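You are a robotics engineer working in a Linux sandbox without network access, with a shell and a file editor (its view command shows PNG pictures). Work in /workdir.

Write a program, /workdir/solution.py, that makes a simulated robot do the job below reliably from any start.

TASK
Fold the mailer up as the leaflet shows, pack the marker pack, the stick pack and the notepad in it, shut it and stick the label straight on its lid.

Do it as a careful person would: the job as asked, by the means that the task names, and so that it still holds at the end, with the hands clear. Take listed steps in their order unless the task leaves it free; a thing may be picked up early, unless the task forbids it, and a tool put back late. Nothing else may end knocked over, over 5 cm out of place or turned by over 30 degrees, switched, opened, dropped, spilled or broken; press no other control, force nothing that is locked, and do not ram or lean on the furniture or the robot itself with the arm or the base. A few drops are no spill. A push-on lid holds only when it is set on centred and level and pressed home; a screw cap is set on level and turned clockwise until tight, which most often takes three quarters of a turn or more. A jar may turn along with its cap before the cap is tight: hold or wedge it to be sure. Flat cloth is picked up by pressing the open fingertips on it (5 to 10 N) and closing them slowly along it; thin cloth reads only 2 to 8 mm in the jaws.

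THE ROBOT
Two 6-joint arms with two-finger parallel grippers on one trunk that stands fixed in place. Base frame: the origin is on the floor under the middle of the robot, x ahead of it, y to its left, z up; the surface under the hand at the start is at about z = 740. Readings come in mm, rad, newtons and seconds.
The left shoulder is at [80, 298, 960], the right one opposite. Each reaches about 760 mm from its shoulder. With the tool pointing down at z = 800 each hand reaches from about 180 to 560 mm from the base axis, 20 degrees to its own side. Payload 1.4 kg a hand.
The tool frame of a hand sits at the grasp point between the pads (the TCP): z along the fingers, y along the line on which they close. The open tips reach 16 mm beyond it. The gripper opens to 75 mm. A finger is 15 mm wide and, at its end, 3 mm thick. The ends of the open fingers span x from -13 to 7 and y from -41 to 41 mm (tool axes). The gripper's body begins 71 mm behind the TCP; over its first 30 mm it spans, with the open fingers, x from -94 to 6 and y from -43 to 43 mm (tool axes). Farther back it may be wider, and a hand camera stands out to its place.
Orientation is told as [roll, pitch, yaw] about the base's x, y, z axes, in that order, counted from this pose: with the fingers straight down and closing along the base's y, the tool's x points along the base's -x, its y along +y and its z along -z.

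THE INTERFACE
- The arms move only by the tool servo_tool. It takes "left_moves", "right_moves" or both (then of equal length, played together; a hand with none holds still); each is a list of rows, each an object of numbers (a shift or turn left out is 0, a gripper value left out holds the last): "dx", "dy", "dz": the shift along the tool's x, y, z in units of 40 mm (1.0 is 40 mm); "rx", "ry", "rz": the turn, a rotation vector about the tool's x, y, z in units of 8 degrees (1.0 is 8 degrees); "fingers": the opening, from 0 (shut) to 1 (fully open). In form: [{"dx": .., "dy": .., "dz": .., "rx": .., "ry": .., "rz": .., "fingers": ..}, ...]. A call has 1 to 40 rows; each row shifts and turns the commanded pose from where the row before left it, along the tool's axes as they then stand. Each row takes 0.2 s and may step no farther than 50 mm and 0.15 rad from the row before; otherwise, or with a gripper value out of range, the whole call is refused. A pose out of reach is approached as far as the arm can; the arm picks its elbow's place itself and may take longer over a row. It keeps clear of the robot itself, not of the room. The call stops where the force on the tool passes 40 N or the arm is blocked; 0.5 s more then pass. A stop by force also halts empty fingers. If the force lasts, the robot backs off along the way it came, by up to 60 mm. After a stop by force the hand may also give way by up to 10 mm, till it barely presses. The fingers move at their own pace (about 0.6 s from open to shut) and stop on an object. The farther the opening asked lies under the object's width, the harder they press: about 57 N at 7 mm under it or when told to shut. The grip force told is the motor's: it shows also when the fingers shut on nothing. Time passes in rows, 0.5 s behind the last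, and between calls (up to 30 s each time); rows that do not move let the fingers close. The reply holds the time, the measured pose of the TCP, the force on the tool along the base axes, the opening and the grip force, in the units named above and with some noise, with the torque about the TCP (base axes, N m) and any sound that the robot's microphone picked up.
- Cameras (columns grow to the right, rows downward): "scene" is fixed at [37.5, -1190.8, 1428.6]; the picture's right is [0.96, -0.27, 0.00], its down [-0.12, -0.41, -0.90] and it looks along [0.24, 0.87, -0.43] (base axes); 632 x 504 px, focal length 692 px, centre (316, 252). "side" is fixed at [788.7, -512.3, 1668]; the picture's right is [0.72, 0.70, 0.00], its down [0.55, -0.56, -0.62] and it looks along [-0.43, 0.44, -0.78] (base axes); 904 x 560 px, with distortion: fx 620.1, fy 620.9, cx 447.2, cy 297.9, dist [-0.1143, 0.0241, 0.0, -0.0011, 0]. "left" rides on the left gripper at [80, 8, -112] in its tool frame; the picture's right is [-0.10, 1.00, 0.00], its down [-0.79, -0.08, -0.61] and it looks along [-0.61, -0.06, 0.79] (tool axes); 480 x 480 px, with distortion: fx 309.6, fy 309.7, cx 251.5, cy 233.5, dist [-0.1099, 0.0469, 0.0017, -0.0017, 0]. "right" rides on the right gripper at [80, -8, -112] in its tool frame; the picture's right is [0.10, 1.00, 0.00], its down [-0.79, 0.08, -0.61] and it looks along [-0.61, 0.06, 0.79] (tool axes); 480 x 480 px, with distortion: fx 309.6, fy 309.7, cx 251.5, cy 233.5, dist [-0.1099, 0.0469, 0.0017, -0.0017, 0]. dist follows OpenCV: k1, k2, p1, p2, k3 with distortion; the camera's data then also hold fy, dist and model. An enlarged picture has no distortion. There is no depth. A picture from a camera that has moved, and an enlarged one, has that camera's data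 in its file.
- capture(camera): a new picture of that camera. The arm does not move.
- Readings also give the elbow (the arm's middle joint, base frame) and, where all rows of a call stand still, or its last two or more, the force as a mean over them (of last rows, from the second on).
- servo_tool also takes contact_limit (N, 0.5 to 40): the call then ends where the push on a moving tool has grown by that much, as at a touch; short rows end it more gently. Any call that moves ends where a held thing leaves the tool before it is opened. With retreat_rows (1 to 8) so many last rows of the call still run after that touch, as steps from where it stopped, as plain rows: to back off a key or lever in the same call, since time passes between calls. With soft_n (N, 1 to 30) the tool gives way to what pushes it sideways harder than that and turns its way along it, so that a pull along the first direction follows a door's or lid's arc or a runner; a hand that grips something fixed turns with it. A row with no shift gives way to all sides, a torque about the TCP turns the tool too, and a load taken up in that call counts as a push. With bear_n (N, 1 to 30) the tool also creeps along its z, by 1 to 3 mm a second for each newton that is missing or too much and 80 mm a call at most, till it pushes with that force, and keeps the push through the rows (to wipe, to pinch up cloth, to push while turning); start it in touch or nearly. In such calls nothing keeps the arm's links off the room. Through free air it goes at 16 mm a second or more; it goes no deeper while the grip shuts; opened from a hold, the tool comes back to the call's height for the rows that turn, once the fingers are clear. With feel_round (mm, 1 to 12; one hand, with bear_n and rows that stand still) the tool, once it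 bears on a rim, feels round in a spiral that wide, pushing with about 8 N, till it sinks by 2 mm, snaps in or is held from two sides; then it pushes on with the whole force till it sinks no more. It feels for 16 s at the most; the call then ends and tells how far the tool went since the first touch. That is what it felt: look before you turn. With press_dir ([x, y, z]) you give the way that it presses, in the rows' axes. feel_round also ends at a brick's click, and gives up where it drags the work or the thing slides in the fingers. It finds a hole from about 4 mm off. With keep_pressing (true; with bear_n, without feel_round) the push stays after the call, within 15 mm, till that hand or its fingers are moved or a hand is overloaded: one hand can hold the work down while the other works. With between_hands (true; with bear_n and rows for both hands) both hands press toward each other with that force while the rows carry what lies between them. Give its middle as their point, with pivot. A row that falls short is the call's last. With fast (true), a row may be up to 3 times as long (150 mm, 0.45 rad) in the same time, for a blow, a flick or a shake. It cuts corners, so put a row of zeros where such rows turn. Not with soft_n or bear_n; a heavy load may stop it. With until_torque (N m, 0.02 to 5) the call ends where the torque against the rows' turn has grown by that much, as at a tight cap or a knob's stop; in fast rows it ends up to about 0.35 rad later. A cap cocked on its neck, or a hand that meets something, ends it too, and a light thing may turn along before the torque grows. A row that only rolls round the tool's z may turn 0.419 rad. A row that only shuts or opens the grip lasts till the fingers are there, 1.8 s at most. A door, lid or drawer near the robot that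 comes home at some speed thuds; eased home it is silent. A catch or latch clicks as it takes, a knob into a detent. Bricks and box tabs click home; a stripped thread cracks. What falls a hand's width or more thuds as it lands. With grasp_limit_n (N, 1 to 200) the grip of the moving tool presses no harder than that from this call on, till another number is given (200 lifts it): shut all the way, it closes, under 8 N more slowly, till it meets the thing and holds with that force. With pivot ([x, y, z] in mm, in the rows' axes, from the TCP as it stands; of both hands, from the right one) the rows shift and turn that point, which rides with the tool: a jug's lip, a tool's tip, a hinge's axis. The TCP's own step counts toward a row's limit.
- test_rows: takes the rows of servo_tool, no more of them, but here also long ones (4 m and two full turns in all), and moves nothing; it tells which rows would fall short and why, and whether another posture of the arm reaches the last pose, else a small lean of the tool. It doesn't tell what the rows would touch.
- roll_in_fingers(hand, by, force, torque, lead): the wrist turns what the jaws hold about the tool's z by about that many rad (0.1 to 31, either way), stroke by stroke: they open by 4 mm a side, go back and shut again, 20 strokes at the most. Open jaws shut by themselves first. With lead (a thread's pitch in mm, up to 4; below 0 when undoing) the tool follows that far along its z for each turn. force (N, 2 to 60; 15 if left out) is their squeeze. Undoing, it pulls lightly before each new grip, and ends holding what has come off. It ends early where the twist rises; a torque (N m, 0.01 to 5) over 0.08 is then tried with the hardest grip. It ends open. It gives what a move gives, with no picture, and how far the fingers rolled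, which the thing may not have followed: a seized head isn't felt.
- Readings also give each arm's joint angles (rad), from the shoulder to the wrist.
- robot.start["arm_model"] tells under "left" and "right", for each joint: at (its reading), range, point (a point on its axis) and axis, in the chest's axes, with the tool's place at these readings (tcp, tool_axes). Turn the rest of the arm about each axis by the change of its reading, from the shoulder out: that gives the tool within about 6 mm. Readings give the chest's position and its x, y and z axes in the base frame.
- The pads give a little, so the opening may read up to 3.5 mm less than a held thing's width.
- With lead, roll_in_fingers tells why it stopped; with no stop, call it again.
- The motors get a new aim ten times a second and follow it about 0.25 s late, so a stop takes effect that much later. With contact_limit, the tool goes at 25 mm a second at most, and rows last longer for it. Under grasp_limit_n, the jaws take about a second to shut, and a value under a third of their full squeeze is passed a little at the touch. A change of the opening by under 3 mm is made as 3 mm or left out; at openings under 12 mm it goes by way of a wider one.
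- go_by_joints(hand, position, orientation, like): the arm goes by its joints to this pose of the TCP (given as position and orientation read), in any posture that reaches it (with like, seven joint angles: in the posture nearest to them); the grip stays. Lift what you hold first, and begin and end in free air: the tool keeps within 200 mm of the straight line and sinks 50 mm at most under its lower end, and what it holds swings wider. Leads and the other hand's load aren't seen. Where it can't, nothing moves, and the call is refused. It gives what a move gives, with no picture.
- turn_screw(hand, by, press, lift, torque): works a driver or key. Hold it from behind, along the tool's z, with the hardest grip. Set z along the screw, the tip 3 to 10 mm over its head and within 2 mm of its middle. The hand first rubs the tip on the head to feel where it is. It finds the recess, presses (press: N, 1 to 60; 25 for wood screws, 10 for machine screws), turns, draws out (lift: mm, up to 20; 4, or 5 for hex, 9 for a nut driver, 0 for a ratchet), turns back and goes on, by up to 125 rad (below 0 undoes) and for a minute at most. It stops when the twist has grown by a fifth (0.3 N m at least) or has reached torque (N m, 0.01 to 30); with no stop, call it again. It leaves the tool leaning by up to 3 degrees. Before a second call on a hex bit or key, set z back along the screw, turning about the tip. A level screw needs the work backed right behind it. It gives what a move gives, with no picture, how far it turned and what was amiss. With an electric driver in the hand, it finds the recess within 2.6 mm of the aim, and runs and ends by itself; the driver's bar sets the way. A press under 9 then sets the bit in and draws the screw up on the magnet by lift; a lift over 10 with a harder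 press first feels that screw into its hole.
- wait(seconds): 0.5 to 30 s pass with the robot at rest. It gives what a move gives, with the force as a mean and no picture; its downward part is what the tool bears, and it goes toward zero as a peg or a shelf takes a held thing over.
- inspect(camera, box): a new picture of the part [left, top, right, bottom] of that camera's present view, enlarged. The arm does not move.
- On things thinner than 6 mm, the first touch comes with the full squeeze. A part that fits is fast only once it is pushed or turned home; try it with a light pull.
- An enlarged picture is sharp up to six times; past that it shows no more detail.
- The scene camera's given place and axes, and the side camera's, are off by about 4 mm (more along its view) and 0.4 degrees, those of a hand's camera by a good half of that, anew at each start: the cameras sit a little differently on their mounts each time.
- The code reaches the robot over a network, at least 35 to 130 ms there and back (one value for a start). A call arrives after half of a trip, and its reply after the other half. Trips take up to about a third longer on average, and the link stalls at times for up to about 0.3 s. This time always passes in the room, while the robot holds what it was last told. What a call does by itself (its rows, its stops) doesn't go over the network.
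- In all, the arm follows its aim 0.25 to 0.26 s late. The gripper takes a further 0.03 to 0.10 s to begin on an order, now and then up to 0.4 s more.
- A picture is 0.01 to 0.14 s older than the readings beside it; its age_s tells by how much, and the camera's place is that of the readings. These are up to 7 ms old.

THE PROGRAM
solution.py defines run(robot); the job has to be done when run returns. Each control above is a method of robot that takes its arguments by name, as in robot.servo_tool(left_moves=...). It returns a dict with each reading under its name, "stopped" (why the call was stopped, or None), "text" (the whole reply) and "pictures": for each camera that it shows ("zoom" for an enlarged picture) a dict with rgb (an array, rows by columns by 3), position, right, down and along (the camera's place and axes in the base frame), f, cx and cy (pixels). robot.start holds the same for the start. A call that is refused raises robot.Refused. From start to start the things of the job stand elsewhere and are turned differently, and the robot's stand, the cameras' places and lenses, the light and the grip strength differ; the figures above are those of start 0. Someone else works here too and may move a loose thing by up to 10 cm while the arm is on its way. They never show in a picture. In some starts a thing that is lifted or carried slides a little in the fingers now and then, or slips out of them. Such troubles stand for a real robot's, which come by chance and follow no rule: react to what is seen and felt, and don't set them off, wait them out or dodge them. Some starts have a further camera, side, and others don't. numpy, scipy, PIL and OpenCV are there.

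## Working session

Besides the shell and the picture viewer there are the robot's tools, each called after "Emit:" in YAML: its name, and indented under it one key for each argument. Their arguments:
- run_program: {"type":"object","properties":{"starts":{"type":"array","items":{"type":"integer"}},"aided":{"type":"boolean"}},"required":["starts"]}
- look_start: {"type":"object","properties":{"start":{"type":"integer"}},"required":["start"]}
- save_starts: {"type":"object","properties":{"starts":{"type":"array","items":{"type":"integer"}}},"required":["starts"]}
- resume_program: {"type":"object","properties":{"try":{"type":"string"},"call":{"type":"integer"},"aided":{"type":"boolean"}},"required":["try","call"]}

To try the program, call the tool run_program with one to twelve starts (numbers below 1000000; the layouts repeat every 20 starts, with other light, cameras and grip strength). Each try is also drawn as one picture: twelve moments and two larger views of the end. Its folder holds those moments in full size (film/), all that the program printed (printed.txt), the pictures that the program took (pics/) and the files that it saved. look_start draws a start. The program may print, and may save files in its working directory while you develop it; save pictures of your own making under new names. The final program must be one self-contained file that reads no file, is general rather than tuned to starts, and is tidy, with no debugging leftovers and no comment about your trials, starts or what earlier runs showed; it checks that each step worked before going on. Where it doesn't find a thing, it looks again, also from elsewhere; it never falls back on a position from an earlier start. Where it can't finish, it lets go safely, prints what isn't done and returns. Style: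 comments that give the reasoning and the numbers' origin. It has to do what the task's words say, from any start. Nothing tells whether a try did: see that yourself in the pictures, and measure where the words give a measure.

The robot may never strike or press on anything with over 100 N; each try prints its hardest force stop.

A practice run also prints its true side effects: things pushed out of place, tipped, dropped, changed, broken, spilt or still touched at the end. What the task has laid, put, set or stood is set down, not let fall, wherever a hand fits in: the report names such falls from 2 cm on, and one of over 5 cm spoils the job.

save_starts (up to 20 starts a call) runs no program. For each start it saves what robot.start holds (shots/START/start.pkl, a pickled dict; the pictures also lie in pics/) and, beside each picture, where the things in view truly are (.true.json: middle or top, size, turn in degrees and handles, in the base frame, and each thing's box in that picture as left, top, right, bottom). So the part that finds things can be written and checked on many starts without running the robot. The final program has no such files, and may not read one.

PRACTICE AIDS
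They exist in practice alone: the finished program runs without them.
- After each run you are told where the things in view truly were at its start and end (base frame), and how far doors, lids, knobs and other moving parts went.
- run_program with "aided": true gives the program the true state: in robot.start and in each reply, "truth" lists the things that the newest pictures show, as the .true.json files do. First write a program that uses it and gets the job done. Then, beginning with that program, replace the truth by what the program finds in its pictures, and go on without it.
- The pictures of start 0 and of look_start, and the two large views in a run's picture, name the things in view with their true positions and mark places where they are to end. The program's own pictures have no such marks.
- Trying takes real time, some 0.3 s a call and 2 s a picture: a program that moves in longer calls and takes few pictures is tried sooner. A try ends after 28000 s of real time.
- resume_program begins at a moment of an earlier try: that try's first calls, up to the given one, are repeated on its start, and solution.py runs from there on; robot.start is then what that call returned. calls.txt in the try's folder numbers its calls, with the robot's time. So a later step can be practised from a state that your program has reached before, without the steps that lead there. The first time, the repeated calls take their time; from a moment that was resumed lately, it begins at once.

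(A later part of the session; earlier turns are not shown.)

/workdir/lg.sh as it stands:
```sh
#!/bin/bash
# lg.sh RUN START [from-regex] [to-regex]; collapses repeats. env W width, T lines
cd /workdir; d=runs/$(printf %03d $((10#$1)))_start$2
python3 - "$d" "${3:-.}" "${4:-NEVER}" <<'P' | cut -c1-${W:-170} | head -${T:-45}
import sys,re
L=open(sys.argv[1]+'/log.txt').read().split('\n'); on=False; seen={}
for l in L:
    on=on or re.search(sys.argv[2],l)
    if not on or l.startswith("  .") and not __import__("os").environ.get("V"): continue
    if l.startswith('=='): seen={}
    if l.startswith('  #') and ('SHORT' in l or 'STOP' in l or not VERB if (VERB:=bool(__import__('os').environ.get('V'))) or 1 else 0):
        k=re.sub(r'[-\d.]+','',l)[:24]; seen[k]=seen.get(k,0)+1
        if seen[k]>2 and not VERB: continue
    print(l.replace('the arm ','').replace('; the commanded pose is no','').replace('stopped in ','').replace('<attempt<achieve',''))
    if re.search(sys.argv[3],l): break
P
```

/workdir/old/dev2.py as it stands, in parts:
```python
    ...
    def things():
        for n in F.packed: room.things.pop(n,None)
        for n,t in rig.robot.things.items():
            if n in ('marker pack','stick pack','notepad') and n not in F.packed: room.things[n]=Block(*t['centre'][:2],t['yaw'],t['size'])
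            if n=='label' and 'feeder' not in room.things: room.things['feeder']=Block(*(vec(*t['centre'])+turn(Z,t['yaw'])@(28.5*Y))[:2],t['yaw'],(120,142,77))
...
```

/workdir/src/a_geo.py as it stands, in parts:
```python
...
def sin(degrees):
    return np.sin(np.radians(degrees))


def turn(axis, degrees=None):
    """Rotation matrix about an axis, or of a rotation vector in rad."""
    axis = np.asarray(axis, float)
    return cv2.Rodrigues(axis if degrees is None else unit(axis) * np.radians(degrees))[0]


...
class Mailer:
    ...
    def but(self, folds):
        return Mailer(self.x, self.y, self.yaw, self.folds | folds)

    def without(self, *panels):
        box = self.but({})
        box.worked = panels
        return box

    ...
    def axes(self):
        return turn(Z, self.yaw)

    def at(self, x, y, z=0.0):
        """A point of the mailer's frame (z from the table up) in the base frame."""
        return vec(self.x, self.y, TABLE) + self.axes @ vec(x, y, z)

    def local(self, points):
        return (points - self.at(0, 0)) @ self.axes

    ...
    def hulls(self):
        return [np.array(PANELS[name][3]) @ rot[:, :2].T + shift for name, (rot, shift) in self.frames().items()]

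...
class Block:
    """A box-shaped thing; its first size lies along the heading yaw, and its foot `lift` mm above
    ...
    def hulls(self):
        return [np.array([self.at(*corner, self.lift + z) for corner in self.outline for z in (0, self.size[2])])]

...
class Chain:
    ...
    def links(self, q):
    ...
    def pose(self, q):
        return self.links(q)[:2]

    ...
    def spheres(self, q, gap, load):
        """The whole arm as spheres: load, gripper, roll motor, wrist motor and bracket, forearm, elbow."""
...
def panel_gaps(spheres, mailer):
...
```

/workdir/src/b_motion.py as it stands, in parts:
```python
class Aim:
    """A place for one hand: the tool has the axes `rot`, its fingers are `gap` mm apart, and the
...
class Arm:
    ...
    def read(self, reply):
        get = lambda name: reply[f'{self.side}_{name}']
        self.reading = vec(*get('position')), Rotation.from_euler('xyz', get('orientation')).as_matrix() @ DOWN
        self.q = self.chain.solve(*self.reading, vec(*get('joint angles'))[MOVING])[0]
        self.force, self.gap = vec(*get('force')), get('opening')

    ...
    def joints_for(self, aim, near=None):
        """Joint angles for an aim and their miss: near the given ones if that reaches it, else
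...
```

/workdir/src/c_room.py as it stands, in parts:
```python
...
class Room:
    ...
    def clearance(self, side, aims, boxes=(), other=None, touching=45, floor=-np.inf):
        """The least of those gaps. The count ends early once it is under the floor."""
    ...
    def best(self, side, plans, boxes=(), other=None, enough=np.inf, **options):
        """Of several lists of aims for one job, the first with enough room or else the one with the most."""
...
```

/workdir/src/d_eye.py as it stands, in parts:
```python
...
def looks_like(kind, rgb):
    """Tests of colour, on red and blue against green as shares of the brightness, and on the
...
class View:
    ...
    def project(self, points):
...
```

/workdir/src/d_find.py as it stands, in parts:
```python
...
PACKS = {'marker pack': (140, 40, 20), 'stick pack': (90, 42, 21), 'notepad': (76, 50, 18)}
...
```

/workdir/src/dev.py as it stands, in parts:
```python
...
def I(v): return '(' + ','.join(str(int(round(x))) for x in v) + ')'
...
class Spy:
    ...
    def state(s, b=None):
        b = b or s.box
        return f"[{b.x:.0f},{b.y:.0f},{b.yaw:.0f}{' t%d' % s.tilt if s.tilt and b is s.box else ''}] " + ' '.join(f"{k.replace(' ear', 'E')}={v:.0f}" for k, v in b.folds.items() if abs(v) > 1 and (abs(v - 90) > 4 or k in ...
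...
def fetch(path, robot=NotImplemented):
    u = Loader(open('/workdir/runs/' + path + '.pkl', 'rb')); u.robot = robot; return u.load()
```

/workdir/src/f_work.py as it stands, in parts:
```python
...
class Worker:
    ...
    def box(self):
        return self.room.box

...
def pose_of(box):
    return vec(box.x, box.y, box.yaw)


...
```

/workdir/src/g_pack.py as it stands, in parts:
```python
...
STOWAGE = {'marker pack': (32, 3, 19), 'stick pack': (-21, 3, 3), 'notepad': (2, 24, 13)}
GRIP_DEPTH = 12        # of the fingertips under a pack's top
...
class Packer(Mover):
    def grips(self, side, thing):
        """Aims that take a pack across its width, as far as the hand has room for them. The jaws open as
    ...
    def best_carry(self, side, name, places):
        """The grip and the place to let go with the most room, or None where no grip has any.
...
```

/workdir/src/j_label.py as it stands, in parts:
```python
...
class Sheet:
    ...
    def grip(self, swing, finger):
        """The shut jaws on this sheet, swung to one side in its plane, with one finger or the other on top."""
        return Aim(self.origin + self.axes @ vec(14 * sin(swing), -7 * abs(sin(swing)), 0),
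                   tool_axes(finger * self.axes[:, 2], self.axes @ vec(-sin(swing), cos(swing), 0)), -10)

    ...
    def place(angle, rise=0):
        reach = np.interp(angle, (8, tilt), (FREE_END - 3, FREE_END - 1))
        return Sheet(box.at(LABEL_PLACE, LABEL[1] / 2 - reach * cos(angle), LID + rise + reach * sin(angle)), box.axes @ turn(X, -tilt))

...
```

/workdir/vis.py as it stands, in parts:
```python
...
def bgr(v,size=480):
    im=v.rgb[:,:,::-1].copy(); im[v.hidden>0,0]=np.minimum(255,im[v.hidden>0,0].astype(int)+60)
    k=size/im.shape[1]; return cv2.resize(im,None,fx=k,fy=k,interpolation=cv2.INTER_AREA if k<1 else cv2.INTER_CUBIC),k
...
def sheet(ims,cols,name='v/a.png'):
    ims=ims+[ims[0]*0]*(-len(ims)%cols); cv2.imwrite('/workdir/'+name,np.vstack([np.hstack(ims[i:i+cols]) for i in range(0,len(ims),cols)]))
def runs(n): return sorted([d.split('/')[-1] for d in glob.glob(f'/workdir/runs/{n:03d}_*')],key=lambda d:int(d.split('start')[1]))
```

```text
truly, at the start (base frame, mm): mailer middle [448.0, 91.0, 741.0], turned -113.0 degrees; marker pack middle [561.0, 557.0, 750.0], turned 20.0 degrees; mailer inside top [452.0, 90.0, 743.0], turned -113.0 degrees; stick pack middle [541.0, 455.0, 750.0], turned 9.0 degrees; notepad middle [684.0, 229.0, 749.0], turned -54.0 degrees; label middle [489.0, -236.0, 815.0], turned -95.0 degrees; mailer left front ear middle [412.0, 247.0, 741.0], turned to -0.0 degrees (shut 90.0, open 0.0); mailer front wall middle [360.0, 129.0, 741.0], turned to 0.0 degrees (shut 90.0, open 0.0); label feeder middle [529.0, -239.0, 777.0], turned -95.0 degrees; mailer left outer wall middle [502.0, 216.0, 741.0], turned to 0.0 degrees (shut 90.0, open 0.0); mailer left wall top middle [517.0, 249.0, 741.0], turned to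 0.0 degrees (shut 90.0, open 0.0); mailer left inner wall middle [531.0, 281.0, 741.0], turned to 0.0 degrees (shut 90.0, open 0.0); mailer right inner wall middle [366.0, -99.0, 741.0], turned to 0.0 degrees (shut 90.0, open 0.0); mailer right front ear middle [310.0, 11.0, 741.0], turned to -0.0 degrees (shut 90.0, open 0.0); mailer right wall top middle [380.0, -67.0, 741.0], turned to 0.0 degrees (shut 90.0, open 0.0); mailer left back ear middle [587.0, 172.0, 741.0], turned to 0.0 degrees (shut 90.0, open 0.0)
truly, at the end (base frame, mm): mailer middle [433.0, 14.0, 741.0], turned -75.0 degrees; marker pack middle [469.0, 26.0, 753.0], turned -75.0 degrees; mailer inside top [437.0, 15.0, 743.0], turned -75.0 degrees; stick pack middle [420.0, 4.0, 753.0], turned -75.0 degrees; notepad middle [436.0, 17.0, 773.0], turned -74.0 degrees; label middle [437.0, -6.0, 806.0], turned -73.0 degrees; mailer left wall top middle [407.0, 111.0, 807.0], turned to 88.8 degrees (shut 90.0, open 0.0); mailer left front ear middle [373.0, 102.0, 773.0], turned to 89.6 degrees (shut 90.0, open 0.0); mailer left outer wall middle [406.0, 114.0, 774.0], turned to 89.6 degrees (shut 90.0, open 0.0); mailer left inner wall middle [408.0, 107.0, 775.0], turned to 90.6 degrees (shut 90.0, open 0.0); mailer left lid wing middle [410.0, 103.0, 780.0], turned to 91.3 degrees (shut 90.0, open 0.0); label feeder middle [529.0, -239.0, 777.0], turned -95.0 degrees; mailer left back ear middle [441.0, 120.0, 772.0], turned to 89.6 degrees (shut 90.0, open 0.0); mailer right front ear middle [424.0, -92.0, 773.0], turned to 89.6 degrees (shut 90.0, open 0.0); mailer right wall top middle [459.0, -82.0, 807.0], turned to 88.1 degrees (shut 90.0, open 0.0); mailer right outer wall middle [460.0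, -86.0, 774.0], turned to 89.6 degrees (shut 90.0, open 0.0)
truly, parts that move: mailer left front ear turns from 90 (shut) to 0 (open) degrees: -0 at the start, -44.2 to 157.8 on the way, 89.6 at the end; mailer front wall turns from 90 (shut) to 0 (open) degrees: 0 at the start, 0 to 150.9 on the way, 89.4 at the end; mailer left outer wall turns from 90 (shut) to 0 (open) degrees: 0 at the start, 0 to 90.5 on the way, 89.6 at the end; mailer left wall top turns from 90 (shut) to 0 (open) degrees: 0 at the start, 0 to 89.1 on the way, 88.8 at the end; mailer left inner wall turns from 90 (shut) to 0 (open) degrees: 0 at the start, 0 to 124.8 on the way, 90.6 at the end; mailer right inner wall turns from 90 (shut) to 0 (open) degrees: 0 at the start, 0 to 129.2 on the way, 91.3 at the end; mailer right front ear turns from 90 (shut) to 0 (open) degrees: -0 at the start, -44.2 to 160.6 on the way, 89.6 at the end; mailer right wall top turns from 90 (shut) to 0 (open) degrees: 0 at the start, -0.2 to 89.5 on the way, 88.1 at the end

start 107: the program ran to its end; ended at 1649 s after 955 calls; force stops 0; side effects: none; picture: runs/105_start107/film.png
truly, at the start (base frame, mm): mailer middle [353.0, 88.0, 741.0], turned -124.0 degrees; marker pack middle [428.0, 473.0, 750.0], turned 82.0 degrees; mailer inside top [356.0, 85.0, 743.0], turned -124.0 degrees; stick pack middle [569.0, 283.0, 750.0], turned -34.0 degrees; notepad middle [240.0, 435.0, 749.0], turned 2.0 degrees; label middle [395.0, -347.0, 815.0], turned -77.0 degrees; mailer right outer wall middle [276.0, -25.0, 741.0], turned to 0.0 degrees (shut 90.0, open 0.0); mailer right wall top middle [256.0, -54.0, 741.0], turned to 0.0 degrees (shut 90.0, open 0.0); mailer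 right front ear middle [202.0, 35.0, 741.0], turned to -0.0 degrees (shut 90.0, open 0.0); mailer right inner wall middle [236.0, -84.0, 741.0], turned to 0.0 degrees (shut 90.0, open 0.0); mailer right back ear middle [359.0, -72.0, 741.0], turned to 0.0 degrees (shut 90.0, open 0.0); mailer front wall middle [273.0, 142.0, 741.0], turned to 0.0 degrees (shut 90.0, open 0.0); mailer back wall middle [433.0, 33.0, 741.0], turned to -0.0 degrees (shut 90.0, open 0.0); mailer left front ear middle [347.0, 247.0, 741.0], turned to -0.0 degrees (shut 90.0, open 0.0); mailer right lid wing middle [447.0, -117.0, 741.0], turned to 0.0 degrees (shut 90.0, open 0.0); mailer lid middle [511.0, -20.0, 741.0], turned to 0.0 degrees (shut 90.0, open 0.0)
truly, at the end (base frame, mm): mailer middle [435.0, 18.0, 741.0], turned -77.0 degrees; marker pack middle [469.0, 33.0, 753.0], turned -77.0 degrees; mailer inside top [439.0, 19.0, 743.0], turned -77.0 degrees; stick pack middle [421.0, 12.0, 753.0], turned -82.0 degrees; notepad middle [437.0, 20.0, 773.0], turned -78.0 degrees; label middle [441.0, 1.0, 806.0], turned -80.0 degrees; label feeder middle [434.0, -338.0, 777.0], turned -77.0 degrees; mailer left wall top middle [413.0, 116.0, 807.0], turned to 87.3 degrees (shut 90.0, open 0.0); mailer left front ear middle [378.0, 108.0, 773.0], turned to 89.6 degrees (shut 90.0, open 0.0); mailer left outer wall middle [412.0, 119.0, 774.0], turned to 89.6 degrees (shut 90.0, open 0.0); mailer left inner wall middle [414.0, 112.0, 775.0], turned to 92.1 degrees (shut 90.0, open 0.0); mailer left lid wing middle [415.0, 107.0, 780.0], turned to 92.0 degrees (shut 90.0, open 0.0); mailer left back ear middle [447.0, 123.0, 772.0], turned to 89.6 degrees (shut 90.0, open 0.0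); mailer right front ear middle [423.0, -87.0, 773.0], turned to 89.6 degrees (shut 90.0, open 0.0); mailer right wall top middle [457.0, -80.0, 807.0], turned to 87.8 degrees (shut 90.0, open 0.0); mailer right outer wall middle [458.0, -83.0, 774.0], turned to 89.6 degrees (shut 90.0, open 0.0)
truly, parts that move: mailer right outer wall turns from 90 (shut) to 0 (open) degrees: 0 at the start, 0 to 90.5 on the way, 89.6 at the end; mailer right wall top turns from 90 (shut) to 0 (open) degrees: 0 at the start, -0.6 to 89.2 on the way, 87.8 at the end; mailer right front ear turns from 90 (shut) to 0 (open) degrees: -0 at the start, -52.3 to 156.3 on the way, 89.6 at the end; mailer right inner wall turns from 90 (shut) to 0 (open) degrees: 0 at the start, 0 to 131.2 on the way, 91.5 at the end; mailer right back ear turns from 90 (shut) to 0 (open) degrees: 0 at the start, 0 to 159 on the way, 89.6 at the end; mailer front wall turns from 90 (shut) to 0 (open) degrees: 0 at the start, 0 to 153.1 on the way, 89.3 at the end; mailer back wall turns from 90 (shut) to 0 (open) degrees: -0 at the start, -0.1 to 91.2 on the way, 91 at the end; mailer left front ear turns from 90 (shut) to 0 (open) degrees: -0 at the start, -52.3 to 157.1 on the way, 89.6 at the end

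start 108: the program ran to its end; ended at 1680 s after 992 calls; force stops 0; side effects: none; picture: runs/105_start108/film.png
truly, at the start (base frame, mm): mailer middle [386.0, -13.0, 741.0], turned -112.0 degrees; marker pack middle [471.0, 487.0, 750.0], turned 167.0 degrees; mailer inside top [390.0, -14.0, 743.0], turned -112.0 degrees; stick pack middle [312.0, 372.0, 750.0], turned -93.0 degrees; notepad middle [303.0, 237.0, 749.0], turned -21.0 degrees; label middle [398.0, -379.0, 815.0], turned -84.0 degrees; mailer right front ear middle [249.0, -96.0, 741.0], turned to -0.0 degrees (shut 90.0, open 0.0); mailer front wall middle [297.0, 24.0, 741.0], turned to 0.0 degrees (shut 90.0, open 0.0); mailer right outer wall middle [335.0, -139.0, 741.0], turned to 0.0 degrees (shut 90.0, open 0.0); mailer right wall top middle [321.0, -172.0, 741.0], turned to 0.0 degrees (shut 90.0, open 0.0); mailer right inner wall middle [308.0, -204.0, 741.0], turned to 0.0 degrees (shut 90.0, open 0.0); mailer left front ear middle [347.0, 142.0, 741.0], turned to -0.0 degrees (shut 90.0, open 0.0); mailer right back ear middle [426.0, -168.0, 741.0], turned to 0.0 degrees (shut 90.0, open 0.0); mailer back wall middle [476.0, -50.0, 741.0], turned to -0.0 degrees (shut 90.0, open 0.0); mailer left outer wall middle [438.0, 113.0, 741.0], turned to 0.0 degrees (shut 90.0, open 0.0); mailer left inner wall middle [465.0, 179.0, 741.0], turned to 0.0 degrees (shut 90.0, open 0.0)
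truly, at the end (base frame, mm): mailer middle [429.0, 11.0, 741.0], turned -77.0 degrees; marker pack middle [464.0, 17.0, 753.0], turned 99.0 degrees; mailer inside top [432.0, 11.0, 743.0], turned -77.0 degrees; stick pack middle [410.0, 13.0, 753.0], turned 103.0 degrees; notepad middle [431.0, 15.0, 773.0], turned -78.0 degrees; label middle [434.0, -8.0, 806.0], turned -76.0 degrees; label feeder middle [438.0, -374.0, 777.0], turned -84.0 degrees; mailer left wall top middle [407.0, 108.0, 807.0], turned to 87.6 degrees (shut 90.0, open 0.0); mailer left front ear middle [372.0, 101.0, 773.0], turned to 89.6 degrees (shut 90.0, open 0.0); mailer left outer wall middle [406.0, 112.0, 774.0], turned to 89.6 degrees (shut 90.0, open 0.0); mailer left inner wall middle [408.0, 105.0, 775.0], turned to 91.7 degrees (shut 90.0, open 0.0); mailer left lid wing middle [409.0, 100.0, 780.0], turned to 90.3 degrees (shut 90.0, open 0.0); mailer left back ear middle [441.0, 116.0, 772.0], turned to 89.6 degrees (shut 90.0, open 0.0); mailer right front ear middle [415.0, -95.0, 773.0], turned to 89.6 degrees (shut 90.0, open 0.0); mailer right wall top middle [450.0, -87.0, 807.0], turned to 87.7 degrees (shut 90.0, open 0.0); mailer right outer wall middle [451.0, -91.0, 774.0], turned to 89.6 degrees (shut 90.0, open 0.0)
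truly, parts that move: mailer right front ear turns from 90 (shut) to 0 (open) degrees: -0 at the start, -49.2 to 157.7 on the way, 89.6 at the end; mailer front wall turns from 90 (shut) to 0 (open) degrees: 0 at the start, 0 to 152.3 on the way, 89.3 at the end; mailer right outer wall turns from 90 (shut) to 0 (open) degrees: 0 at the start, 0 to 90.5 on the way, 89.6 at the end; mailer right wall top turns from 90 (shut) to 0 (open) degrees: 0 at the start, 0 to 89.1 on the way, 87.7 at the end; mailer right inner wall turns from 90 (shut) to 0 (open) degrees: 0 at the start, 0 to 129.5 on the way, 91.6 at the end; mailer left front ear turns from 90 (shut) to 0 (open) degrees: -0 at the start, -49.2 to 157.4 on the way, 89.6 at the end; mailer right back ear turns from 90 (shut) to 0 (open) degrees: 0 at the start, 0 to 157.8 on the way, 89.6 at the end; mailer back wall turns from 90 (shut) to 0 (open) degrees: -0 at the start, -0 to 91.2 on the way, 91.1 at the end

start 111: the program ran to its end; ended at 1741 s after 968 calls; force stops 2, the hardest at 43 N; side effects: none; picture: runs/105_start111/film.png
truly, at the start (base frame, mm): mailer middle [345.0, 61.0, 741.0], turned -98.0 degrees; marker pack middle [533.0, 319.0, 750.0], turned -98.0 degrees; mailer inside top [349.0, 60.0, 743.0], turned -98.0 degrees; stick pack middle [509.0, 485.0, 750.0], turned -46.0 degrees; notepad middle [327.0, 407.0, 749.0], turned -45.0 degrees; label middle [284.0, -310.0, 815.0], turned -97.0 degrees; mailer right front ear middle [234.0, -54.0, 741.0], turned to -0.0 degrees (shut 90.0, open 0.0); mailer right outer wall middle [327.0, -74.0, 741.0], turned to 0.0 degrees (shut 90.0, open 0.0); mailer right wall top middle [323.0, -110.0, 741.0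], turned to 0.0 degrees (shut 90.0, open 0.0); mailer front wall middle [250.0, 73.0, 741.0], turned to 0.0 degrees (shut 90.0, open 0.0); mailer right inner wall middle [318.0, -145.0, 741.0], turned to 0.0 degrees (shut 90.0, open 0.0); mailer right back ear middle [423.0, -80.0, 741.0], turned to 0.0 degrees (shut 90.0, open 0.0); mailer left inner wall middle [373.0, 266.0, 741.0], turned to 0.0 degrees (shut 90.0, open 0.0); mailer back wall middle [441.0, 48.0, 741.0], turned to -0.0 degrees (shut 90.0, open 0.0); mailer left wall top middle [368.0, 231.0, 741.0], turned to 0.0 degrees (shut 90.0, open 0.0); mailer left outer wall middle [363.0, 195.0, 741.0], turned to 0.0 degrees (shut 90.0, open 0.0)
truly, at the end (base frame, mm): mailer middle [425.0, 16.0, 741.0], turned -79.0 degrees; marker pack middle [460.0, 25.0, 753.0], turned -78.0 degrees; mailer inside top [429.0, 17.0, 743.0], turned -79.0 degrees; stick pack middle [408.0, 14.0, 753.0], turned 102.0 degrees; notepad middle [424.0, 18.0, 773.0], turned 99.0 degrees; label middle [431.0, -1.0, 806.0], turned -81.0 degrees; label feeder middle [324.0, -315.0, 777.0], turned -97.0 degrees; mailer left wall top middle [406.0, 114.0, 806.0], turned to 92.9 degrees (shut 90.0, open 0.0); mailer left front ear middle [371.0, 107.0, 773.0], turned to 89.6 degrees (shut 90.0, open 0.0); mailer left outer wall middle [405.0, 118.0, 774.0], turned to 89.6 degrees (shut 90.0, open 0.0); mailer left inner wall middle [407.0, 111.0, 774.0], turned to 86.5 degrees (shut 90.0, open 0.0); mailer left lid wing middle [408.0, 105.0, 780.0], turned to 93.5 degrees (shut 90.0, open 0.0); mailer left back ear middle [440.0, 121.0, 772.0], turned to 89.6 degrees (shut 90.0, open 0.0); mailer right front ear middle [409.0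, -89.0, 773.0], turned to 89.6 degrees (shut 90.0, open 0.0); mailer right wall top middle [444.0, -82.0, 806.0], turned to 91.4 degrees (shut 90.0, open 0.0); mailer right outer wall middle [444.0, -86.0, 774.0], turned to 89.6 degrees (shut 90.0, open 0.0)
truly, parts that move: mailer right front ear turns from 90 (shut) to 0 (open) degrees: -0 at the start, -25.1 to 157.8 on the way, 89.6 at the end; mailer right outer wall turns from 90 (shut) to 0 (open) degrees: 0 at the start, 0 to 90.5 on the way, 89.6 at the end; mailer right wall top turns from 90 (shut) to 0 (open) degrees: 0 at the start, -0.1 to 92.1 on the way, 91.4 at the end; mailer front wall turns from 90 (shut) to 0 (open) degrees: 0 at the start, 0 to 152.2 on the way, 89.2 at the end; mailer right inner wall turns from 90 (shut) to 0 (open) degrees: 0 at the start, 0 to 128 on the way, 88 at the end; mailer right back ear turns from 90 (shut) to 0 (open) degrees: 0 at the start, 0 to 158.8 on the way, 89.6 at the end; mailer left inner wall turns from 90 (shut) to 0 (open) degrees: 0 at the start, 0 to 129.3 on the way, 86.5 at the end; mailer back wall turns from 90 (shut) to 0 (open) degrees: -0 at the start, -0 to 91.2 on the way, 91.1 at the end

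start 115: the program ran to its end; ended at 1779 s after 1025 calls; force stops 0; side effects: none; picture: runs/105_start115/film.png
truly, at the start (base frame, mm): mailer middle [434.0, -78.0, 741.0], turned -92.0 degrees; marker pack middle [614.0, 168.0, 750.0], turned -47.0 degrees; mailer inside top [438.0, -78.0, 743.0], turned -92.0 degrees; stick pack middle [480.0, 265.0, 750.0], turned -138.0 degrees; notepad middle [381.0, 298.0, 749.0], turned 92.0 degrees; label middle [581.0, -488.0, 815.0], turned -82.0 degrees; mailer right inner wall middle [426.0, -285.0, 741.0], turned to 0.0 degrees (shut 90.0, open 0.0); label feeder middle [621.0, -482.0, 777.0], turned -82.0 degrees; mailer right wall top middle [427.0, -249.0, 741.0], turned to 0.0 degrees (shut 90.0, open 0.0); mailer right front ear middle [334.0, -202.0, 741.0], turned to -0.0 degrees (shut 90.0, open 0.0); mailer right outer wall middle [429.0, -214.0, 741.0], turned to 0.0 degrees (shut 90.0, open 0.0); pink display bottle middle [390.0, 786.0, 797.0], turned -91.0 degrees; mailer right back ear middle [524.0, -210.0, 741.0], turned to 0.0 degrees (shut 90.0, open 0.0); blue display bottle middle [475.0, 786.0, 797.0], turned -80.0 degrees
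truly, at the end (base frame, mm): mailer middle [432.0, 13.0, 741.0], turned -78.0 degrees; marker pack middle [466.0, 17.0, 753.0], turned -77.0 degrees; mailer inside top [436.0, 14.0, 743.0], turned -78.0 degrees; stick pack middle [414.0, 8.0, 753.0], turned 102.0 degrees; notepad middle [434.0, 19.0, 773.0], turned 104.0 degrees; label middle [435.0, -6.0, 806.0], turned -78.0 degrees; mailer left wall top middle [411.0, 111.0, 806.0], turned to 93.0 degrees (shut 90.0, open 0.0); mailer left front ear middle [376.0, 104.0, 773.0], turned to 89.6 degrees (shut 90.0, open 0.0); mailer left outer wall middle [410.0, 115.0, 774.0], turned to 89.6 degrees (shut 90.0, open 0.0); mailer left inner wall middle [412.0, 108.0, 774.0], turned to 86.4 degrees (shut 90.0, open 0.0); mailer left lid wing middle [413.0, 102.0, 780.0], turned to 93.7 degrees (shut 90.0, open 0.0); mailer left back ear middle [445.0, 119.0, 772.0], turned to 89.6 degrees (shut 90.0, open 0.0); mailer right front ear middle [419.0, -92.0, 773.0], turned to 89.6 degrees (shut 90.0, open 0.0); mailer right wall top middle [453.0, -84.0, 807.0], turned to 85.5 degrees (shut 90.0, open 0.0); mailer right outer wall middle [454.0, -88.0, 774.0], turned to 89.6 degrees (shut 90.0, open 0.0); mailer right inner wall middle [453.0, -81.0, 775.0], turned to 93.8 degrees (shut 90.0, open 0.0)
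truly, parts that move: mailer right inner wall turns from 90 (shut) to 0 (open) degrees: 0 at the start, -0.2 to 129.6 on the way, 93.8 at the end; mailer right wall top turns from 90 (shut) to 0 (open) degrees: 0 at the start, -0.1 to 85.9 on the way, 85.5 at the end; mailer right front ear turns from 90 (shut) to 0 (open) degrees: -0 at the start, -48 to 158.1 on the way, 89.6 at the end; mailer right outer wall turns from 90 (shut) to 0 (open) degrees: 0 at the start, 0 to 90.5 on the way, 89.6 at the end; mailer right back ear turns from 90 (shut) to 0 (open) degrees: 0 at the start, 0 to 159 on the way, 89.6 at the end; mailer left front ear turns from 90 (shut) to 0 (open) degrees: -0 at the start, -48 to 156.2 on the way, 89.6 at the end; mailer left inner wall turns from 90 (shut) to 0 (open) degrees: 0 at the start, 0 to 131.9 on the way, 86.4 at the end; mailer left wall top turns from 90 (shut) to 0 (open) degrees: 0 at the start, 0 to 93.9 on the way, 93 at the end

start 119: the program ran to its end; ended at 1710 s after 965 calls; force stops 0; side effects: none; picture: runs/105_start119/film.png
truly, at the start (base frame, mm): mailer middle [441.0, 41.0, 741.0], turned -94.0 degrees; marker pack middle [404.0, 420.0, 750.0], turned 45.0 degrees; mailer inside top [445.0, 41.0, 743.0], turned -94.0 degrees; stick pack middle [543.0, 448.0, 750.0], turned 0.0 degrees; notepad middle [583.0, 337.0, 749.0], turned 23.0 degrees; label middle [503.0, -335.0, 815.0], turned -74.0 degrees; label feeder middle [542.0, -325.0, 777.0], turned -74.0 degrees; mailer right inner wall middle [427.0, -166.0, 741.0], turned to 0.0 degrees (shut 90.0, open 0.0); mailer right wall top middle [429.0, -130.0, 741.0], turned to 0.0 degrees (shut 90.0, open 0.0);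 mailer right front ear middle [337.0, -81.0, 741.0], turned to -0.0 degrees (shut 90.0, open 0.0); mailer right outer wall middle [432.0, -95.0, 741.0], turned to 0.0 degrees (shut 90.0, open 0.0); mailer left inner wall middle [456.0, 248.0, 741.0], turned to 0.0 degrees (shut 90.0, open 0.0); mailer left front ear middle [355.0, 176.0, 741.0], turned to -0.0 degrees (shut 90.0, open 0.0)
truly, at the end (base frame, mm): mailer middle [437.0, 14.0, 741.0], turned -77.0 degrees; marker pack middle [473.0, 19.0, 753.0], turned -77.0 degrees; mailer inside top [441.0, 15.0, 743.0], turned -77.0 degrees; stick pack middle [422.0, 5.0, 753.0], turned -78.0 degrees; notepad middle [438.0, 15.0, 773.0], turned -76.0 degrees; label middle [444.0, -6.0, 806.0], turned -78.0 degrees; mailer left wall top middle [414.0, 111.0, 806.0], turned to 91.9 degrees (shut 90.0, open 0.0); mailer left front ear middle [379.0, 103.0, 773.0], turned to 89.6 degrees (shut 90.0, open 0.0); mailer left outer wall middle [413.0, 115.0, 774.0], turned to 89.6 degrees (shut 90.0, open 0.0); label feeder middle [542.0, -325.0, 777.0], turned -74.0 degrees; mailer left inner wall middle [415.0, 108.0, 774.0], turned to 87.5 degrees (shut 90.0, open 0.0); mailer left lid wing middle [417.0, 101.0, 780.0], turned to 95.3 degrees (shut 90.0, open 0.0); mailer left back ear middle [448.0, 119.0, 772.0], turned to 89.6 degrees (shut 90.0, open 0.0); mailer right front ear middle [425.0, -92.0, 773.0], turned to 89.6 degrees (shut 90.0, open 0.0); mailer right wall top middle [460.0, -84.0, 807.0], turned to 88.5 degrees (shut 90.0, open 0.0); mailer right outer wall middle [461.0, -87.0, 774.0], turned to 89.6 degrees (shut 90.0, open 0.0)
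truly, parts that move: mailer right inner wall turns from 90 (shut) to 0 (open) degrees: 0 at the start, 0 to 129.5 on the way, 90.9 at the end; mailer right wall top turns from 90 (shut) to 0 (open) degrees: 0 at the start, 0 to 89.8 on the way, 88.5 at the end; mailer right front ear turns from 90 (shut) to 0 (open) degrees: -0 at the start, -54.5 to 157.6 on the way, 89.6 at the end; mailer right outer wall turns from 90 (shut) to 0 (open) degrees: 0 at the start, 0 to 90.5 on the way, 89.6 at the end; mailer left inner wall turns from 90 (shut) to 0 (open) degrees: 0 at the start, 0 to 128.9 on the way, 87.5 at the end; mailer left front ear turns from 90 (shut) to 0 (open) degrees: -0 at the start, -54.5 to 155.4 on the way, 89.6 at the end; mailer front wall turns from 90 (shut) to 0 (open) degrees: 0 at the start, 0 to 153.8 on the way, 89.4 at the end; mailer left outer wall turns from 90 (shut) to 0 (open) degrees: 0 at the start, 0 to 90.6 on the way, 89.6 at the end
```

```bash
cd /workdir && cp -r src src_105 && for s in 104 110 112 116 117 100 105 107 108 111 115 119; do echo "-- $s: $(grep LABEL runs/105_start$s/log.txt | cut -c1-120)"; grep -E "STOP|SHORT|!!|NOT FOUND|UNFIN|CRASH|HANDS|leant" runs/105_start$s/log.txt | grep -v "^  \.#" | sed 's/the force on the tool passed its limit//; s/(the readings.*//' | cut -c1-150 | head -7; done; V=1 T=30 W=150 ./lg.sh 105 116 'walls done' 'marker done'
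```

```text
-- 104: LABEL (18,6,66) turn -2.0 tilt 2 [804.0, 808.0] [426,33,-89] lid=92 flap=88 wing+=95 wing-=94
!! The label is 6 mm from its place and 1 degrees askew.
-- 110: LABEL (20,1,66) turn -1.0 tilt 2 [804.0, 808.0] [410,11,-79] lid=91 flap=88 wing+=89 wing-=94
  #646 STOP: stopped in row 1 (left hand):  at 40 N 
!! The label is 2 mm from its place and 1 degrees askew.
-- 112: LABEL (21,2,66) turn 0.0 tilt 2 [804.0, 808.0] [442,15,-77] lid=92 flap=88 wing+=93 wing-=96
!! The label is 2 mm from its place and 0 degrees askew.
-- 116: LABEL (21,-4,66) turn 1.0 tilt 2 [804.0, 808.0] [434,22,-77] lid=91 flap=88 wing+=95 wing-=95
  #552 STOP: stopped in row 5 (left hand):  at 40 N 
  #552 carry l(5,50,57) e(5,18,23) F(-3,-3,2) o39   the left forearm leant on something, up to 15 N > at=(424,68,-92,0) lid=-1
  #553 STOP: stopped in row 3 (left hand):  at 42 N 
  #619 SHORT left hand : row 14 (row 14: joint 4 at its end (1 is at the shoulder); short by 11.0 mm and 0.017 rad) travel<take_from<above<seek_pack {
!! The label is 4 mm from its place and 1 degrees askew.
-- 117: LABEL (17,3,66) turn -2.0 tilt 2 [804.0, 808.0] [427,19,-77] lid=91 flap=89 wing+=95 wing-=95
!! Broke off: could not get at the stick pack
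  #1022 SHORT left hand : row 14 (row 14: the arm would meet the other arm; short by 10.0 mm and 0.07 rad) travel<stick<see_through<drive {'l': '(31,2
  #1023 travel l(-145,-4,223) e(189,57,33) F(4,2,0) o14 HANDS-10   > 
!! The label is 6 mm from its place and 2 degrees askew.
-- 100: LABEL (24,1,66) turn -2.0 tilt 2 [804.0, 808.0] [423,14,-80] lid=91 flap=88 wing+=92 wing-=95
!! The label is 5 mm from its place and 2 degrees askew.
-- 105: LABEL (20,-1,66) turn 2.0 tilt 2 [804.0, 808.0] [433,14,-75] lid=91 flap=88 wing+=94 wing-=91
  #578 STOP: stopped in row 3 (left hand): the held thing left the tool; the commanded pose is now the measured o
!! The label is 1 mm from its place and 2 degrees askew.
-- 107: LABEL (18,2,66) turn -3.0 tilt 2 [804.0, 808.0] [435,18,-77] lid=91 flap=88 wing+=91 wing-=92
!! The label is 3 mm from its place and 1 degrees askew.
-- 108: LABEL (20,1,66) turn 1.0 tilt 2 [804.0, 808.0] [429,11,-77] lid=91 flap=89 wing+=94 wing-=90
  #863 STOP: stopped in row 1 (right hand): the held thing left the tool; the commanded pose is now the measured 
!! The label is 2 mm from its place and 1 degrees askew.
-- 111: LABEL (18,3,66) turn -2.0 tilt 2 [804.0, 808.0] [425,16,-79] lid=91 flap=89 wing+=95 wing-=94
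  #184 STOP: stopped in row 4 (right hand):  at 43 N 
  #186 SHORT right hand : row 2 (row 2: the arm would meet the other arm; short by 12.0 mm and 0.052 rad) travel<make_way<travel<take_from {'l': '(37,
  #187 travel r(51,14,35) e(-316,110,-155) F(-2,7,-2) o0 HANDS-17   > frontE+=-25
  #300 STOP: stopped in row 2 (left hand):  at 40 N 
  #890 SHORT left hand : row 15 (row 15: the arm would meet the other arm; short by 13.0 mm and 0.087 rad) travel<stick<see_through<drive {'l': '(28,1
  #891 travel l(-153,-8,217) e(181,61,27) F(4,4,3) o14 HANDS-7   > L=(447,4,862,-78,46,832,893)
!! The label is 5 mm from its place and 3 degrees askew.
-- 115: LABEL (19,-1,66) turn 0.0 tilt 2 [804.0, 808.0] [432,13,-78] lid=91 flap=88 top+=86 wing+=95 wing-=94
  #896 STOP: stopped in row 1 (right hand): the held thing left the tool; the commanded pose is now the measured 
!! The label is 2 mm from its place and 1 degrees askew.
-- 119: LABEL (21,2,66) turn -1.0 tilt 2 [804.0, 808.0] [437,14,-77] lid=91 flap=88 wing+=95 wing-=95
!! The label is 2 mm from its place and 1 degrees askew.
== walls done, call 519, 1102s real, cpu 76, clock 889
  .#520 travel l(-367,197,58) e(0,5,3) F(1,-6,1) o0    > 
  .#528 touch left 21.8
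  .#529 nudge l(-347,150,20) e(-3,3,-2) F(-2,6,5) o0    > 
  .#530 nudge l(-349,153,59) e(-2,3,-1) F(1,-1,-2) o0    > 
  .#531 travel l(-347,79,176) e(-4,1,-5) F(0,0,-2) o0    > 
 #533 marker pack seen (574,412,87) err (-2,2,0) z10 t0
  .#534 travel l(-351,149,74) e(-2,-1,-4) F(0,-3,-1) o75    > 
 #536 marker pack seen (580,415,86) err (4,6,-1) z10 t0
  .#538 travel l(-353,158,39) e(0,2,-4) F(1,-6,0) o75    > 
  .#544 touch left 3.5
  .#545 carry l(-353,157,7) e(0,1,-3) F(0,0,-2) o75    > 
  .#546 carry l(-352,157,11) e(1,1,1) F(0,-6,0) o39    > 
  .#548 carry l(-352,156,39) e(1,0,-5) F(0,1,-3) o39    > 
  .#549 travel r(406,-111,190) e(4,-3,0) F(0,0,1) o36    > 
  .#551 travel l(-2,31,105) e(-2,-1,-2) F(-1,-3,0) o39    > 
  #552 STOP: row 5 (left hand): the force on the tool passed its limit at 40 N (the readings are from 
  #552 carry l(5,50,57) e(5,18,23) F(-3,-3,2) o39   the left forearm leant on something, up to 15 N > at=(424,68,-92,0) lid=-1
  #553 STOP: row 3 (left hand): the force on the tool passed its limit at 42 N (the readings are from 
  #553 touch l(5,50,54) e(5,18,26) F(-1,1,8) o39    > 
  .#553 touch left 54.5
  .#554 carry l(5,51,57) e(0,1,3) F(1,2,1) o47    > at=(424,67,-92,0) back=88 lid=-3
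  .#555 carry l(-24,15,119) e(-1,-5,-3) F(2,2,-1) o47    > at=(424,68,-92,0) back=89 lid=0 flap=6 wing-=-1
  .#557 travel l(-96,-61,173) e(0,-1,2) F(1,-3,0) o47    > 
  .#560 travel r(99,-52,170) e(0,1,-1) F(2,-2,-1) o36    > 
 #564 look4 [424,68,-92] e(0,2)-0.2 sh0.81 flap=6-6
  .#565 travel r(403,-124,191) e(1,-2,1) F(0,-3,-1) o36    > 
  .#566 travel l(-1,-33,172) e(-1,-4,0) F(-4,-5,-2) o47    > at=(424,68,-92,1)
 #568 marker pack in tray true (2,42,13) turn 0 tilt 0 seen (2,33) 0
== marker done, call 568, 1204s real, cpu 82, clock 986
```

```bash
cd /workdir
ls runs/105_start116/pics | grep -E "^5[45]" | tr '\n' ' '; ls runs/105_start116/film; export OMP_NUM_THREADS=1; cat > q2.py <<'E'
exec(open('vis.py').read())
rig,room,eyes,spy=fetch('105_start116/cp_walls')
p=Packer(rig,room,eyes); name='marker pack'; arm=rig.arms['left']
print(spy.state(), spy.state(room.box))
thing=room.things[name]=Block(580,415,86,PACKS[name])
y,z,lean=STOWAGE[name]
def places(thing, grip):
    box, (length, width, height) = p.box, thing.size
    return [Aim(box.at(0, y, z + height - GRIP_DEPTH + abs(sin(lean)) * width / 2), box.axes @ turn(X, lean) @ turn(Z, yaw) @ thing.axes.T @ grip.rot, width + 7, box=box) for yaw in (0, 180)]
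with room.without(name):
    for g in p.grips('left',thing):
        for pl in places(thing,g):
            q,m=arm.joints_for(pl)
            s=arm.true.spheres(q,47,arm.load)
            pg=panel_gaps(s[(s[:,:3]-pl.at)@pl.rot[:,2]<-45],p.box); k=min(pg,key=pg.get)
            print(I(10*g.rot[:,2]),I(10*g.rot[:,0]),I(np.degrees(q)),round(m),round(room.clearance('left',[g,pl,pl.but(90*Z)],[p.box]),1),k,round(pg[k]))
g,pl=p.best_carry('left',name,places); print('chosen',I(10*g.rot[:,2]),I(10*g.rot[:,0]),I(np.degrees(arm.joints_for(pl)[0])))
q=arm.joints_for(pl.but(40*Z))[0]; print([I(p.box.local(x)) for x in arm.true.links(q)[2]])
E
python3 q2.py; sed -n 286,330p src/a_geo.py
```

```text
00_0s.png
01_48s.png
02_99s.png
03_145s.png
04_239s.png
05_384s.png
06_591s.png
07_768s.png
08_945s.png
09_1110s.png
10_1369s.png
11_1662s.png
[410,68,-92]  [412,68,-92] lid=-2
(0,3,-9) (1,9,3) (20,38,116,4,76,107) 0 -14.0 outer- -14
(0,3,-9) (1,9,3) (44,62,67,55,116,-45) 0 -14.0 outer+ -14
(0,6,-8) (1,8,6) (14,44,117,-4,59,103) 0 -16.6 wing- -17
(0,6,-8) (1,8,6) (47,85,27,86,125,-35) 0 -inf top+ -16
chosen (0,3,-9) (1,9,3) (20,38,116,4,76,107)
['(-221,-372,179)', '(-214,-353,220)', '(-170,-223,446)', '(-113,-48,273)', '(-92,15,221)', '(-92,-8,174)']
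    def spheres(self, q, gap, load):
        """The whole arm as spheres: load, gripper, roll motor, wrist motor and bracket, forearm, elbow."""
        p, rot, points, axes = self.links(q)
        hand = placed(np.vstack([load, gripper_spheres(5 * int(np.ceil(max(gap, 0) / 5))), self.behind]), p, rot)
        wrist = p + rot @ vec(-44, 0, -166)
        outward = unit(points[4] - wrist)
        # The forearm is cranked: it starts 60 mm beside the elbow and is 245 mm long.
        crank = points[3] + turn(axes[2], 13.8) @ unit(points[2] - points[3]) * 245
        return np.vstack([hand, _beads(wrist, wrist + 55 * outward, 35, 42), _beads(wrist + 35 * outward, points[3], 36, 45),
                          _beads(points[3], (points[3] + crank) / 2, 38, 42), _beads((points[3] + crank) / 2, crank, 42, 70),
                          _beads(points[2], (points[1] + points[2]) / 2, 68, 38)])


def sphere_gap(a, b):
    return (cdist(a[:, :3], b[:, :3]) - a[:, None, 3] - b[None, :, 3]).min()


def arms_gap(a, b):
    """The gap between two arms, each given as (true spheres, spheres as read). The robot stops a
    move that would bring the latter within some 15 mm of each other."""
    return min(sphere_gap(a[0], b[0]), sphere_gap(a[1], b[1]) - 15)


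def outline_distance(points, outline):
    """Distance of 2-D points from a convex outline; 0 inside it."""
    a = np.array(outline, float)
    edge = np.roll(a, -1, 0) - a
    rel = points[:, None] - a
    along = np.clip((rel * edge).sum(2) / (edge * edge).sum(1), 0, 1)
    side = edge[:, 0] * rel[..., 1] - edge[:, 1] * rel[..., 0]
    outside = (side > 0).any(1) & (side < 0).any(1)
    return np.linalg.norm(rel - along[..., None] * edge, axis=2).min(1) * outside


def panel_gaps(spheres, mailer):
    gaps = {}
    for name, (rot, shift) in mailer.frames().items():
        if name in mailer.worked:
            continue
        local = (spheres[:, :3] - shift) @ rot
        gaps[name] = (np.hypot(outline_distance(local[:, :2], PANELS[name][3]), local[:, 2])
                      - spheres[:, 3] - CARD / 2).min()
    return gaps
```

```bash
cd /workdir && export OMP_NUM_THREADS=1; cat > q2.py <<'E'
exec(open('vis.py').read())
for run in runs(105)+runs(101):
  out=[]
  for cp,name in (('walls','marker pack'),('marker','stick pack'),('stick','notepad')):
    try: rig,room,eyes,spy=fetch(run+'/cp_'+cp)
    except FileNotFoundError: continue
    p=Packer(rig,room,eyes); thing=room.things[name]
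    y,z,lean=STOWAGE[name]
    def places(thing, grip):
        box, (length, width, height) = p.box, thing.size
        return [Aim(box.at(0, y, z + height - GRIP_DEPTH + abs(sin(lean)) * width / 2), box.axes @ turn(X, lean) @ turn(Z, yaw) @ thing.axes.T @ grip.rot, width + 7, box=box) for yaw in (0, 180)]
    with room.without(name):
        plans = [[grip, place, place.but(90 * Z)] for grip in p.grips('left', thing) for place in places(thing, grip)]
        if not plans: out.append('none'); continue
        plan,gap=room.best('left', plans, [p.box], enough=20)
    out.append(f"{gap:.0f}/p{np.degrees(np.arccos(-plan[0].rot[2,2])):.0f}")
  if out: print(run,I(pose_of(room.box)),out)
E
python3 q2.py; V=1 T=24 W=150 ./lg.sh 105 117 'marker done' 'Broke' | grep -v travel
```

```text
105_start100 (414,14,-92) ['none', '-4/p0', '10/p0']
105_start104 (377,195,-77) ['6/p0', '-4/p0', '7/p0']
105_start105 (411,74,-96) ['6/p20', '-5/p20', '10/p0']
105_start107 (379,76,-96) ['6/p0', '-5/p20', '10/p0']
105_start108 (389,57,-91) ['6/p0', '-4/p0', '10/p0']
105_start110 (390,49,-89) ['6/p0', '-4/p0', '10/p0']
105_start111 (396,68,-85) ['none', '-4/p0', '10/p0']
105_start112 (400,131,284) ['6/p0', 'none', '10/p0']
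105_start115 (390,14,-85) ['6/p20', '-4/p0', '10/p0']
105_start116 (423,68,-91) ['none', '-4/p0', 'none']
105_start117 (388,100,-83) ['6/p0', '-4/p0', 'none']
105_start119 (389,44,-90) ['6/p0', '-5/p20', '10/p20']
101_start21 (407,15,-93) ['6/p0', '-4/p0', '10/p0']
101_start22 (374,44,-91) ['6/p20', '-5/p20', '10/p0']
101_start23 (438,5,-93) ['none', '-4/p0', '10/p0']
101_start26 (396,43,-92) ['6/p0', '-4/p0', '10/p0']
101_start29 (400,-3,268) ['4/p35', '-4/p0', '10/p0']
101_start30 (377,57,-84) ['6/p0', '-4/p0', '10/p0']
101_start34 (405,22,-92) ['none', '-4/p0', '10/p0']
101_start38 (378,8,-94) ['6/p0', 'none', '10/p0']
== marker done, call 643, 1351s real, cpu 106, clock 1121
 #646 stick pack seen (525,506,112) err (6,4,4) z10 t0
  .#653 touch left 3.2
  .#654 carry l(-389,167,10) e(4,1,0) F(0,-1,-1) o75    > 
  .#655 carry l(-388,163,10) e(5,-2,-1) F(-1,3,-2) o0    > 
  .#657 carry l(-388,164,10) e(5,-2,0) F(-1,3,-1) o49    > 
  .#658 carry l(-390,167,88) e(2,1,-2) F(0,1,-2) o49    > 
 #666 look4 [393,97,-85] e(-2,2)-0.0 sh0.85 inner-=86+4
 #670 stick pack in tray true (-489,153,10) turn 13 tilt 0 seen None
 #673 stick pack seen (510,600,110) err (7,3,2) z10 t0
 #676 stick pack seen (520,562,104) err (16,-35,-4) z10 t0
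 #680 stick pack seen (508,598,107) err (6,1,-1) z10 t0
 #684 stick pack seen (520,558,102) err (17,-39,-6) z10 t0
```

```bash
cd /workdir && export OMP_NUM_THREADS=1; T=30 W=150 ./lg.sh 105 117 '#684' 'stick done'; cat > q3.py <<'E'
exec(open('vis.py').read())
run,tag,name=sys.argv[1:4]; ns=list(map(int,sys.argv[4:]))
ims=[]
for v in fetch(run+'/rec'):
    if v.n not in ns: continue
    im,k=bgr(v,400); t=v.things[name]; b=Block(*t['centre'][:2],t['yaw'],PACKS[name])
    for h in b.hulls():
        p=cv2.convexHull(v.project(h)*k).astype(np.int32); cv2.polylines(im,[p],True,(0,0,255),1)
    m=looks_like(name,np.moveaxis(v.layers,2,0)); m=cv2.resize(np.uint8(m),im.shape[1::-1]); cs,_=cv2.findContours(m,cv2.RETR_LIST,cv2.CHAIN_APPROX_NONE); cv2.drawContours(im,[c for c in cs if len(c)>30],-1,(0,255,255),1)
    cv2.putText(im,str(v.n),(3,14),0,.5,(0,255,255),1); ims.append(im); print(v.n,I(v.pose()[0]),I(np.degrees(v.q)))
sheet(ims,3)
E
python3 q3.py 105_start117 stick 'stick pack' 646 673 676
```

```text
 #684 stick pack seen (520,558,102) err (17,-39,-6) z10 t0
 #688 stick pack seen (510,598,106) err (7,1,-2) z10 t0
 #692 stick pack seen (520,560,103) err (16,-37,-5) z10 t0
 #696 stick pack seen (510,600,106) err (7,2,-2) z10 t0
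 #700 stick pack seen (519,564,103) err (16,-34,-5) z10 t0
!! Broke off: could not get at the stick pack
 #709 look4 [393,97,-85] e(-1,2)-0.0 sh0.87 lid=-1-1 inner-=86+4
 #713 stick pack seen (509,600,106) err (6,2,-2) z10 t0
 #716 stick pack seen (520,560,104) err (16,-36,-4) z10 t0
 #720 stick pack seen (510,599,107) err (7,2,-1) z10 t0
 #724 stick pack seen (519,561,100) err (16,-36,-8) z10 t0
 #728 stick pack seen (509,598,105) err (6,1,-3) z10 t0
 #732 stick pack seen (510,606,104) err (6,9,-4) z10 t0
 #761 look4 [387,98,-83] e(-2,1)-0.5 sh0.84 inner-=86+4
 #765 stick pack in tray true (2,-15,13) turn -1 tilt 0 seen (2,-17) 0
== stick done, call 765, 1570s real, cpu 125, clock 1418
646 (538,430,945) (-28,62,44,73,93,81)
673 (372,511,1062) (-25,48,42,86,90,-24)
676 (550,470,879) (-25,69,33,74,128,84)
```

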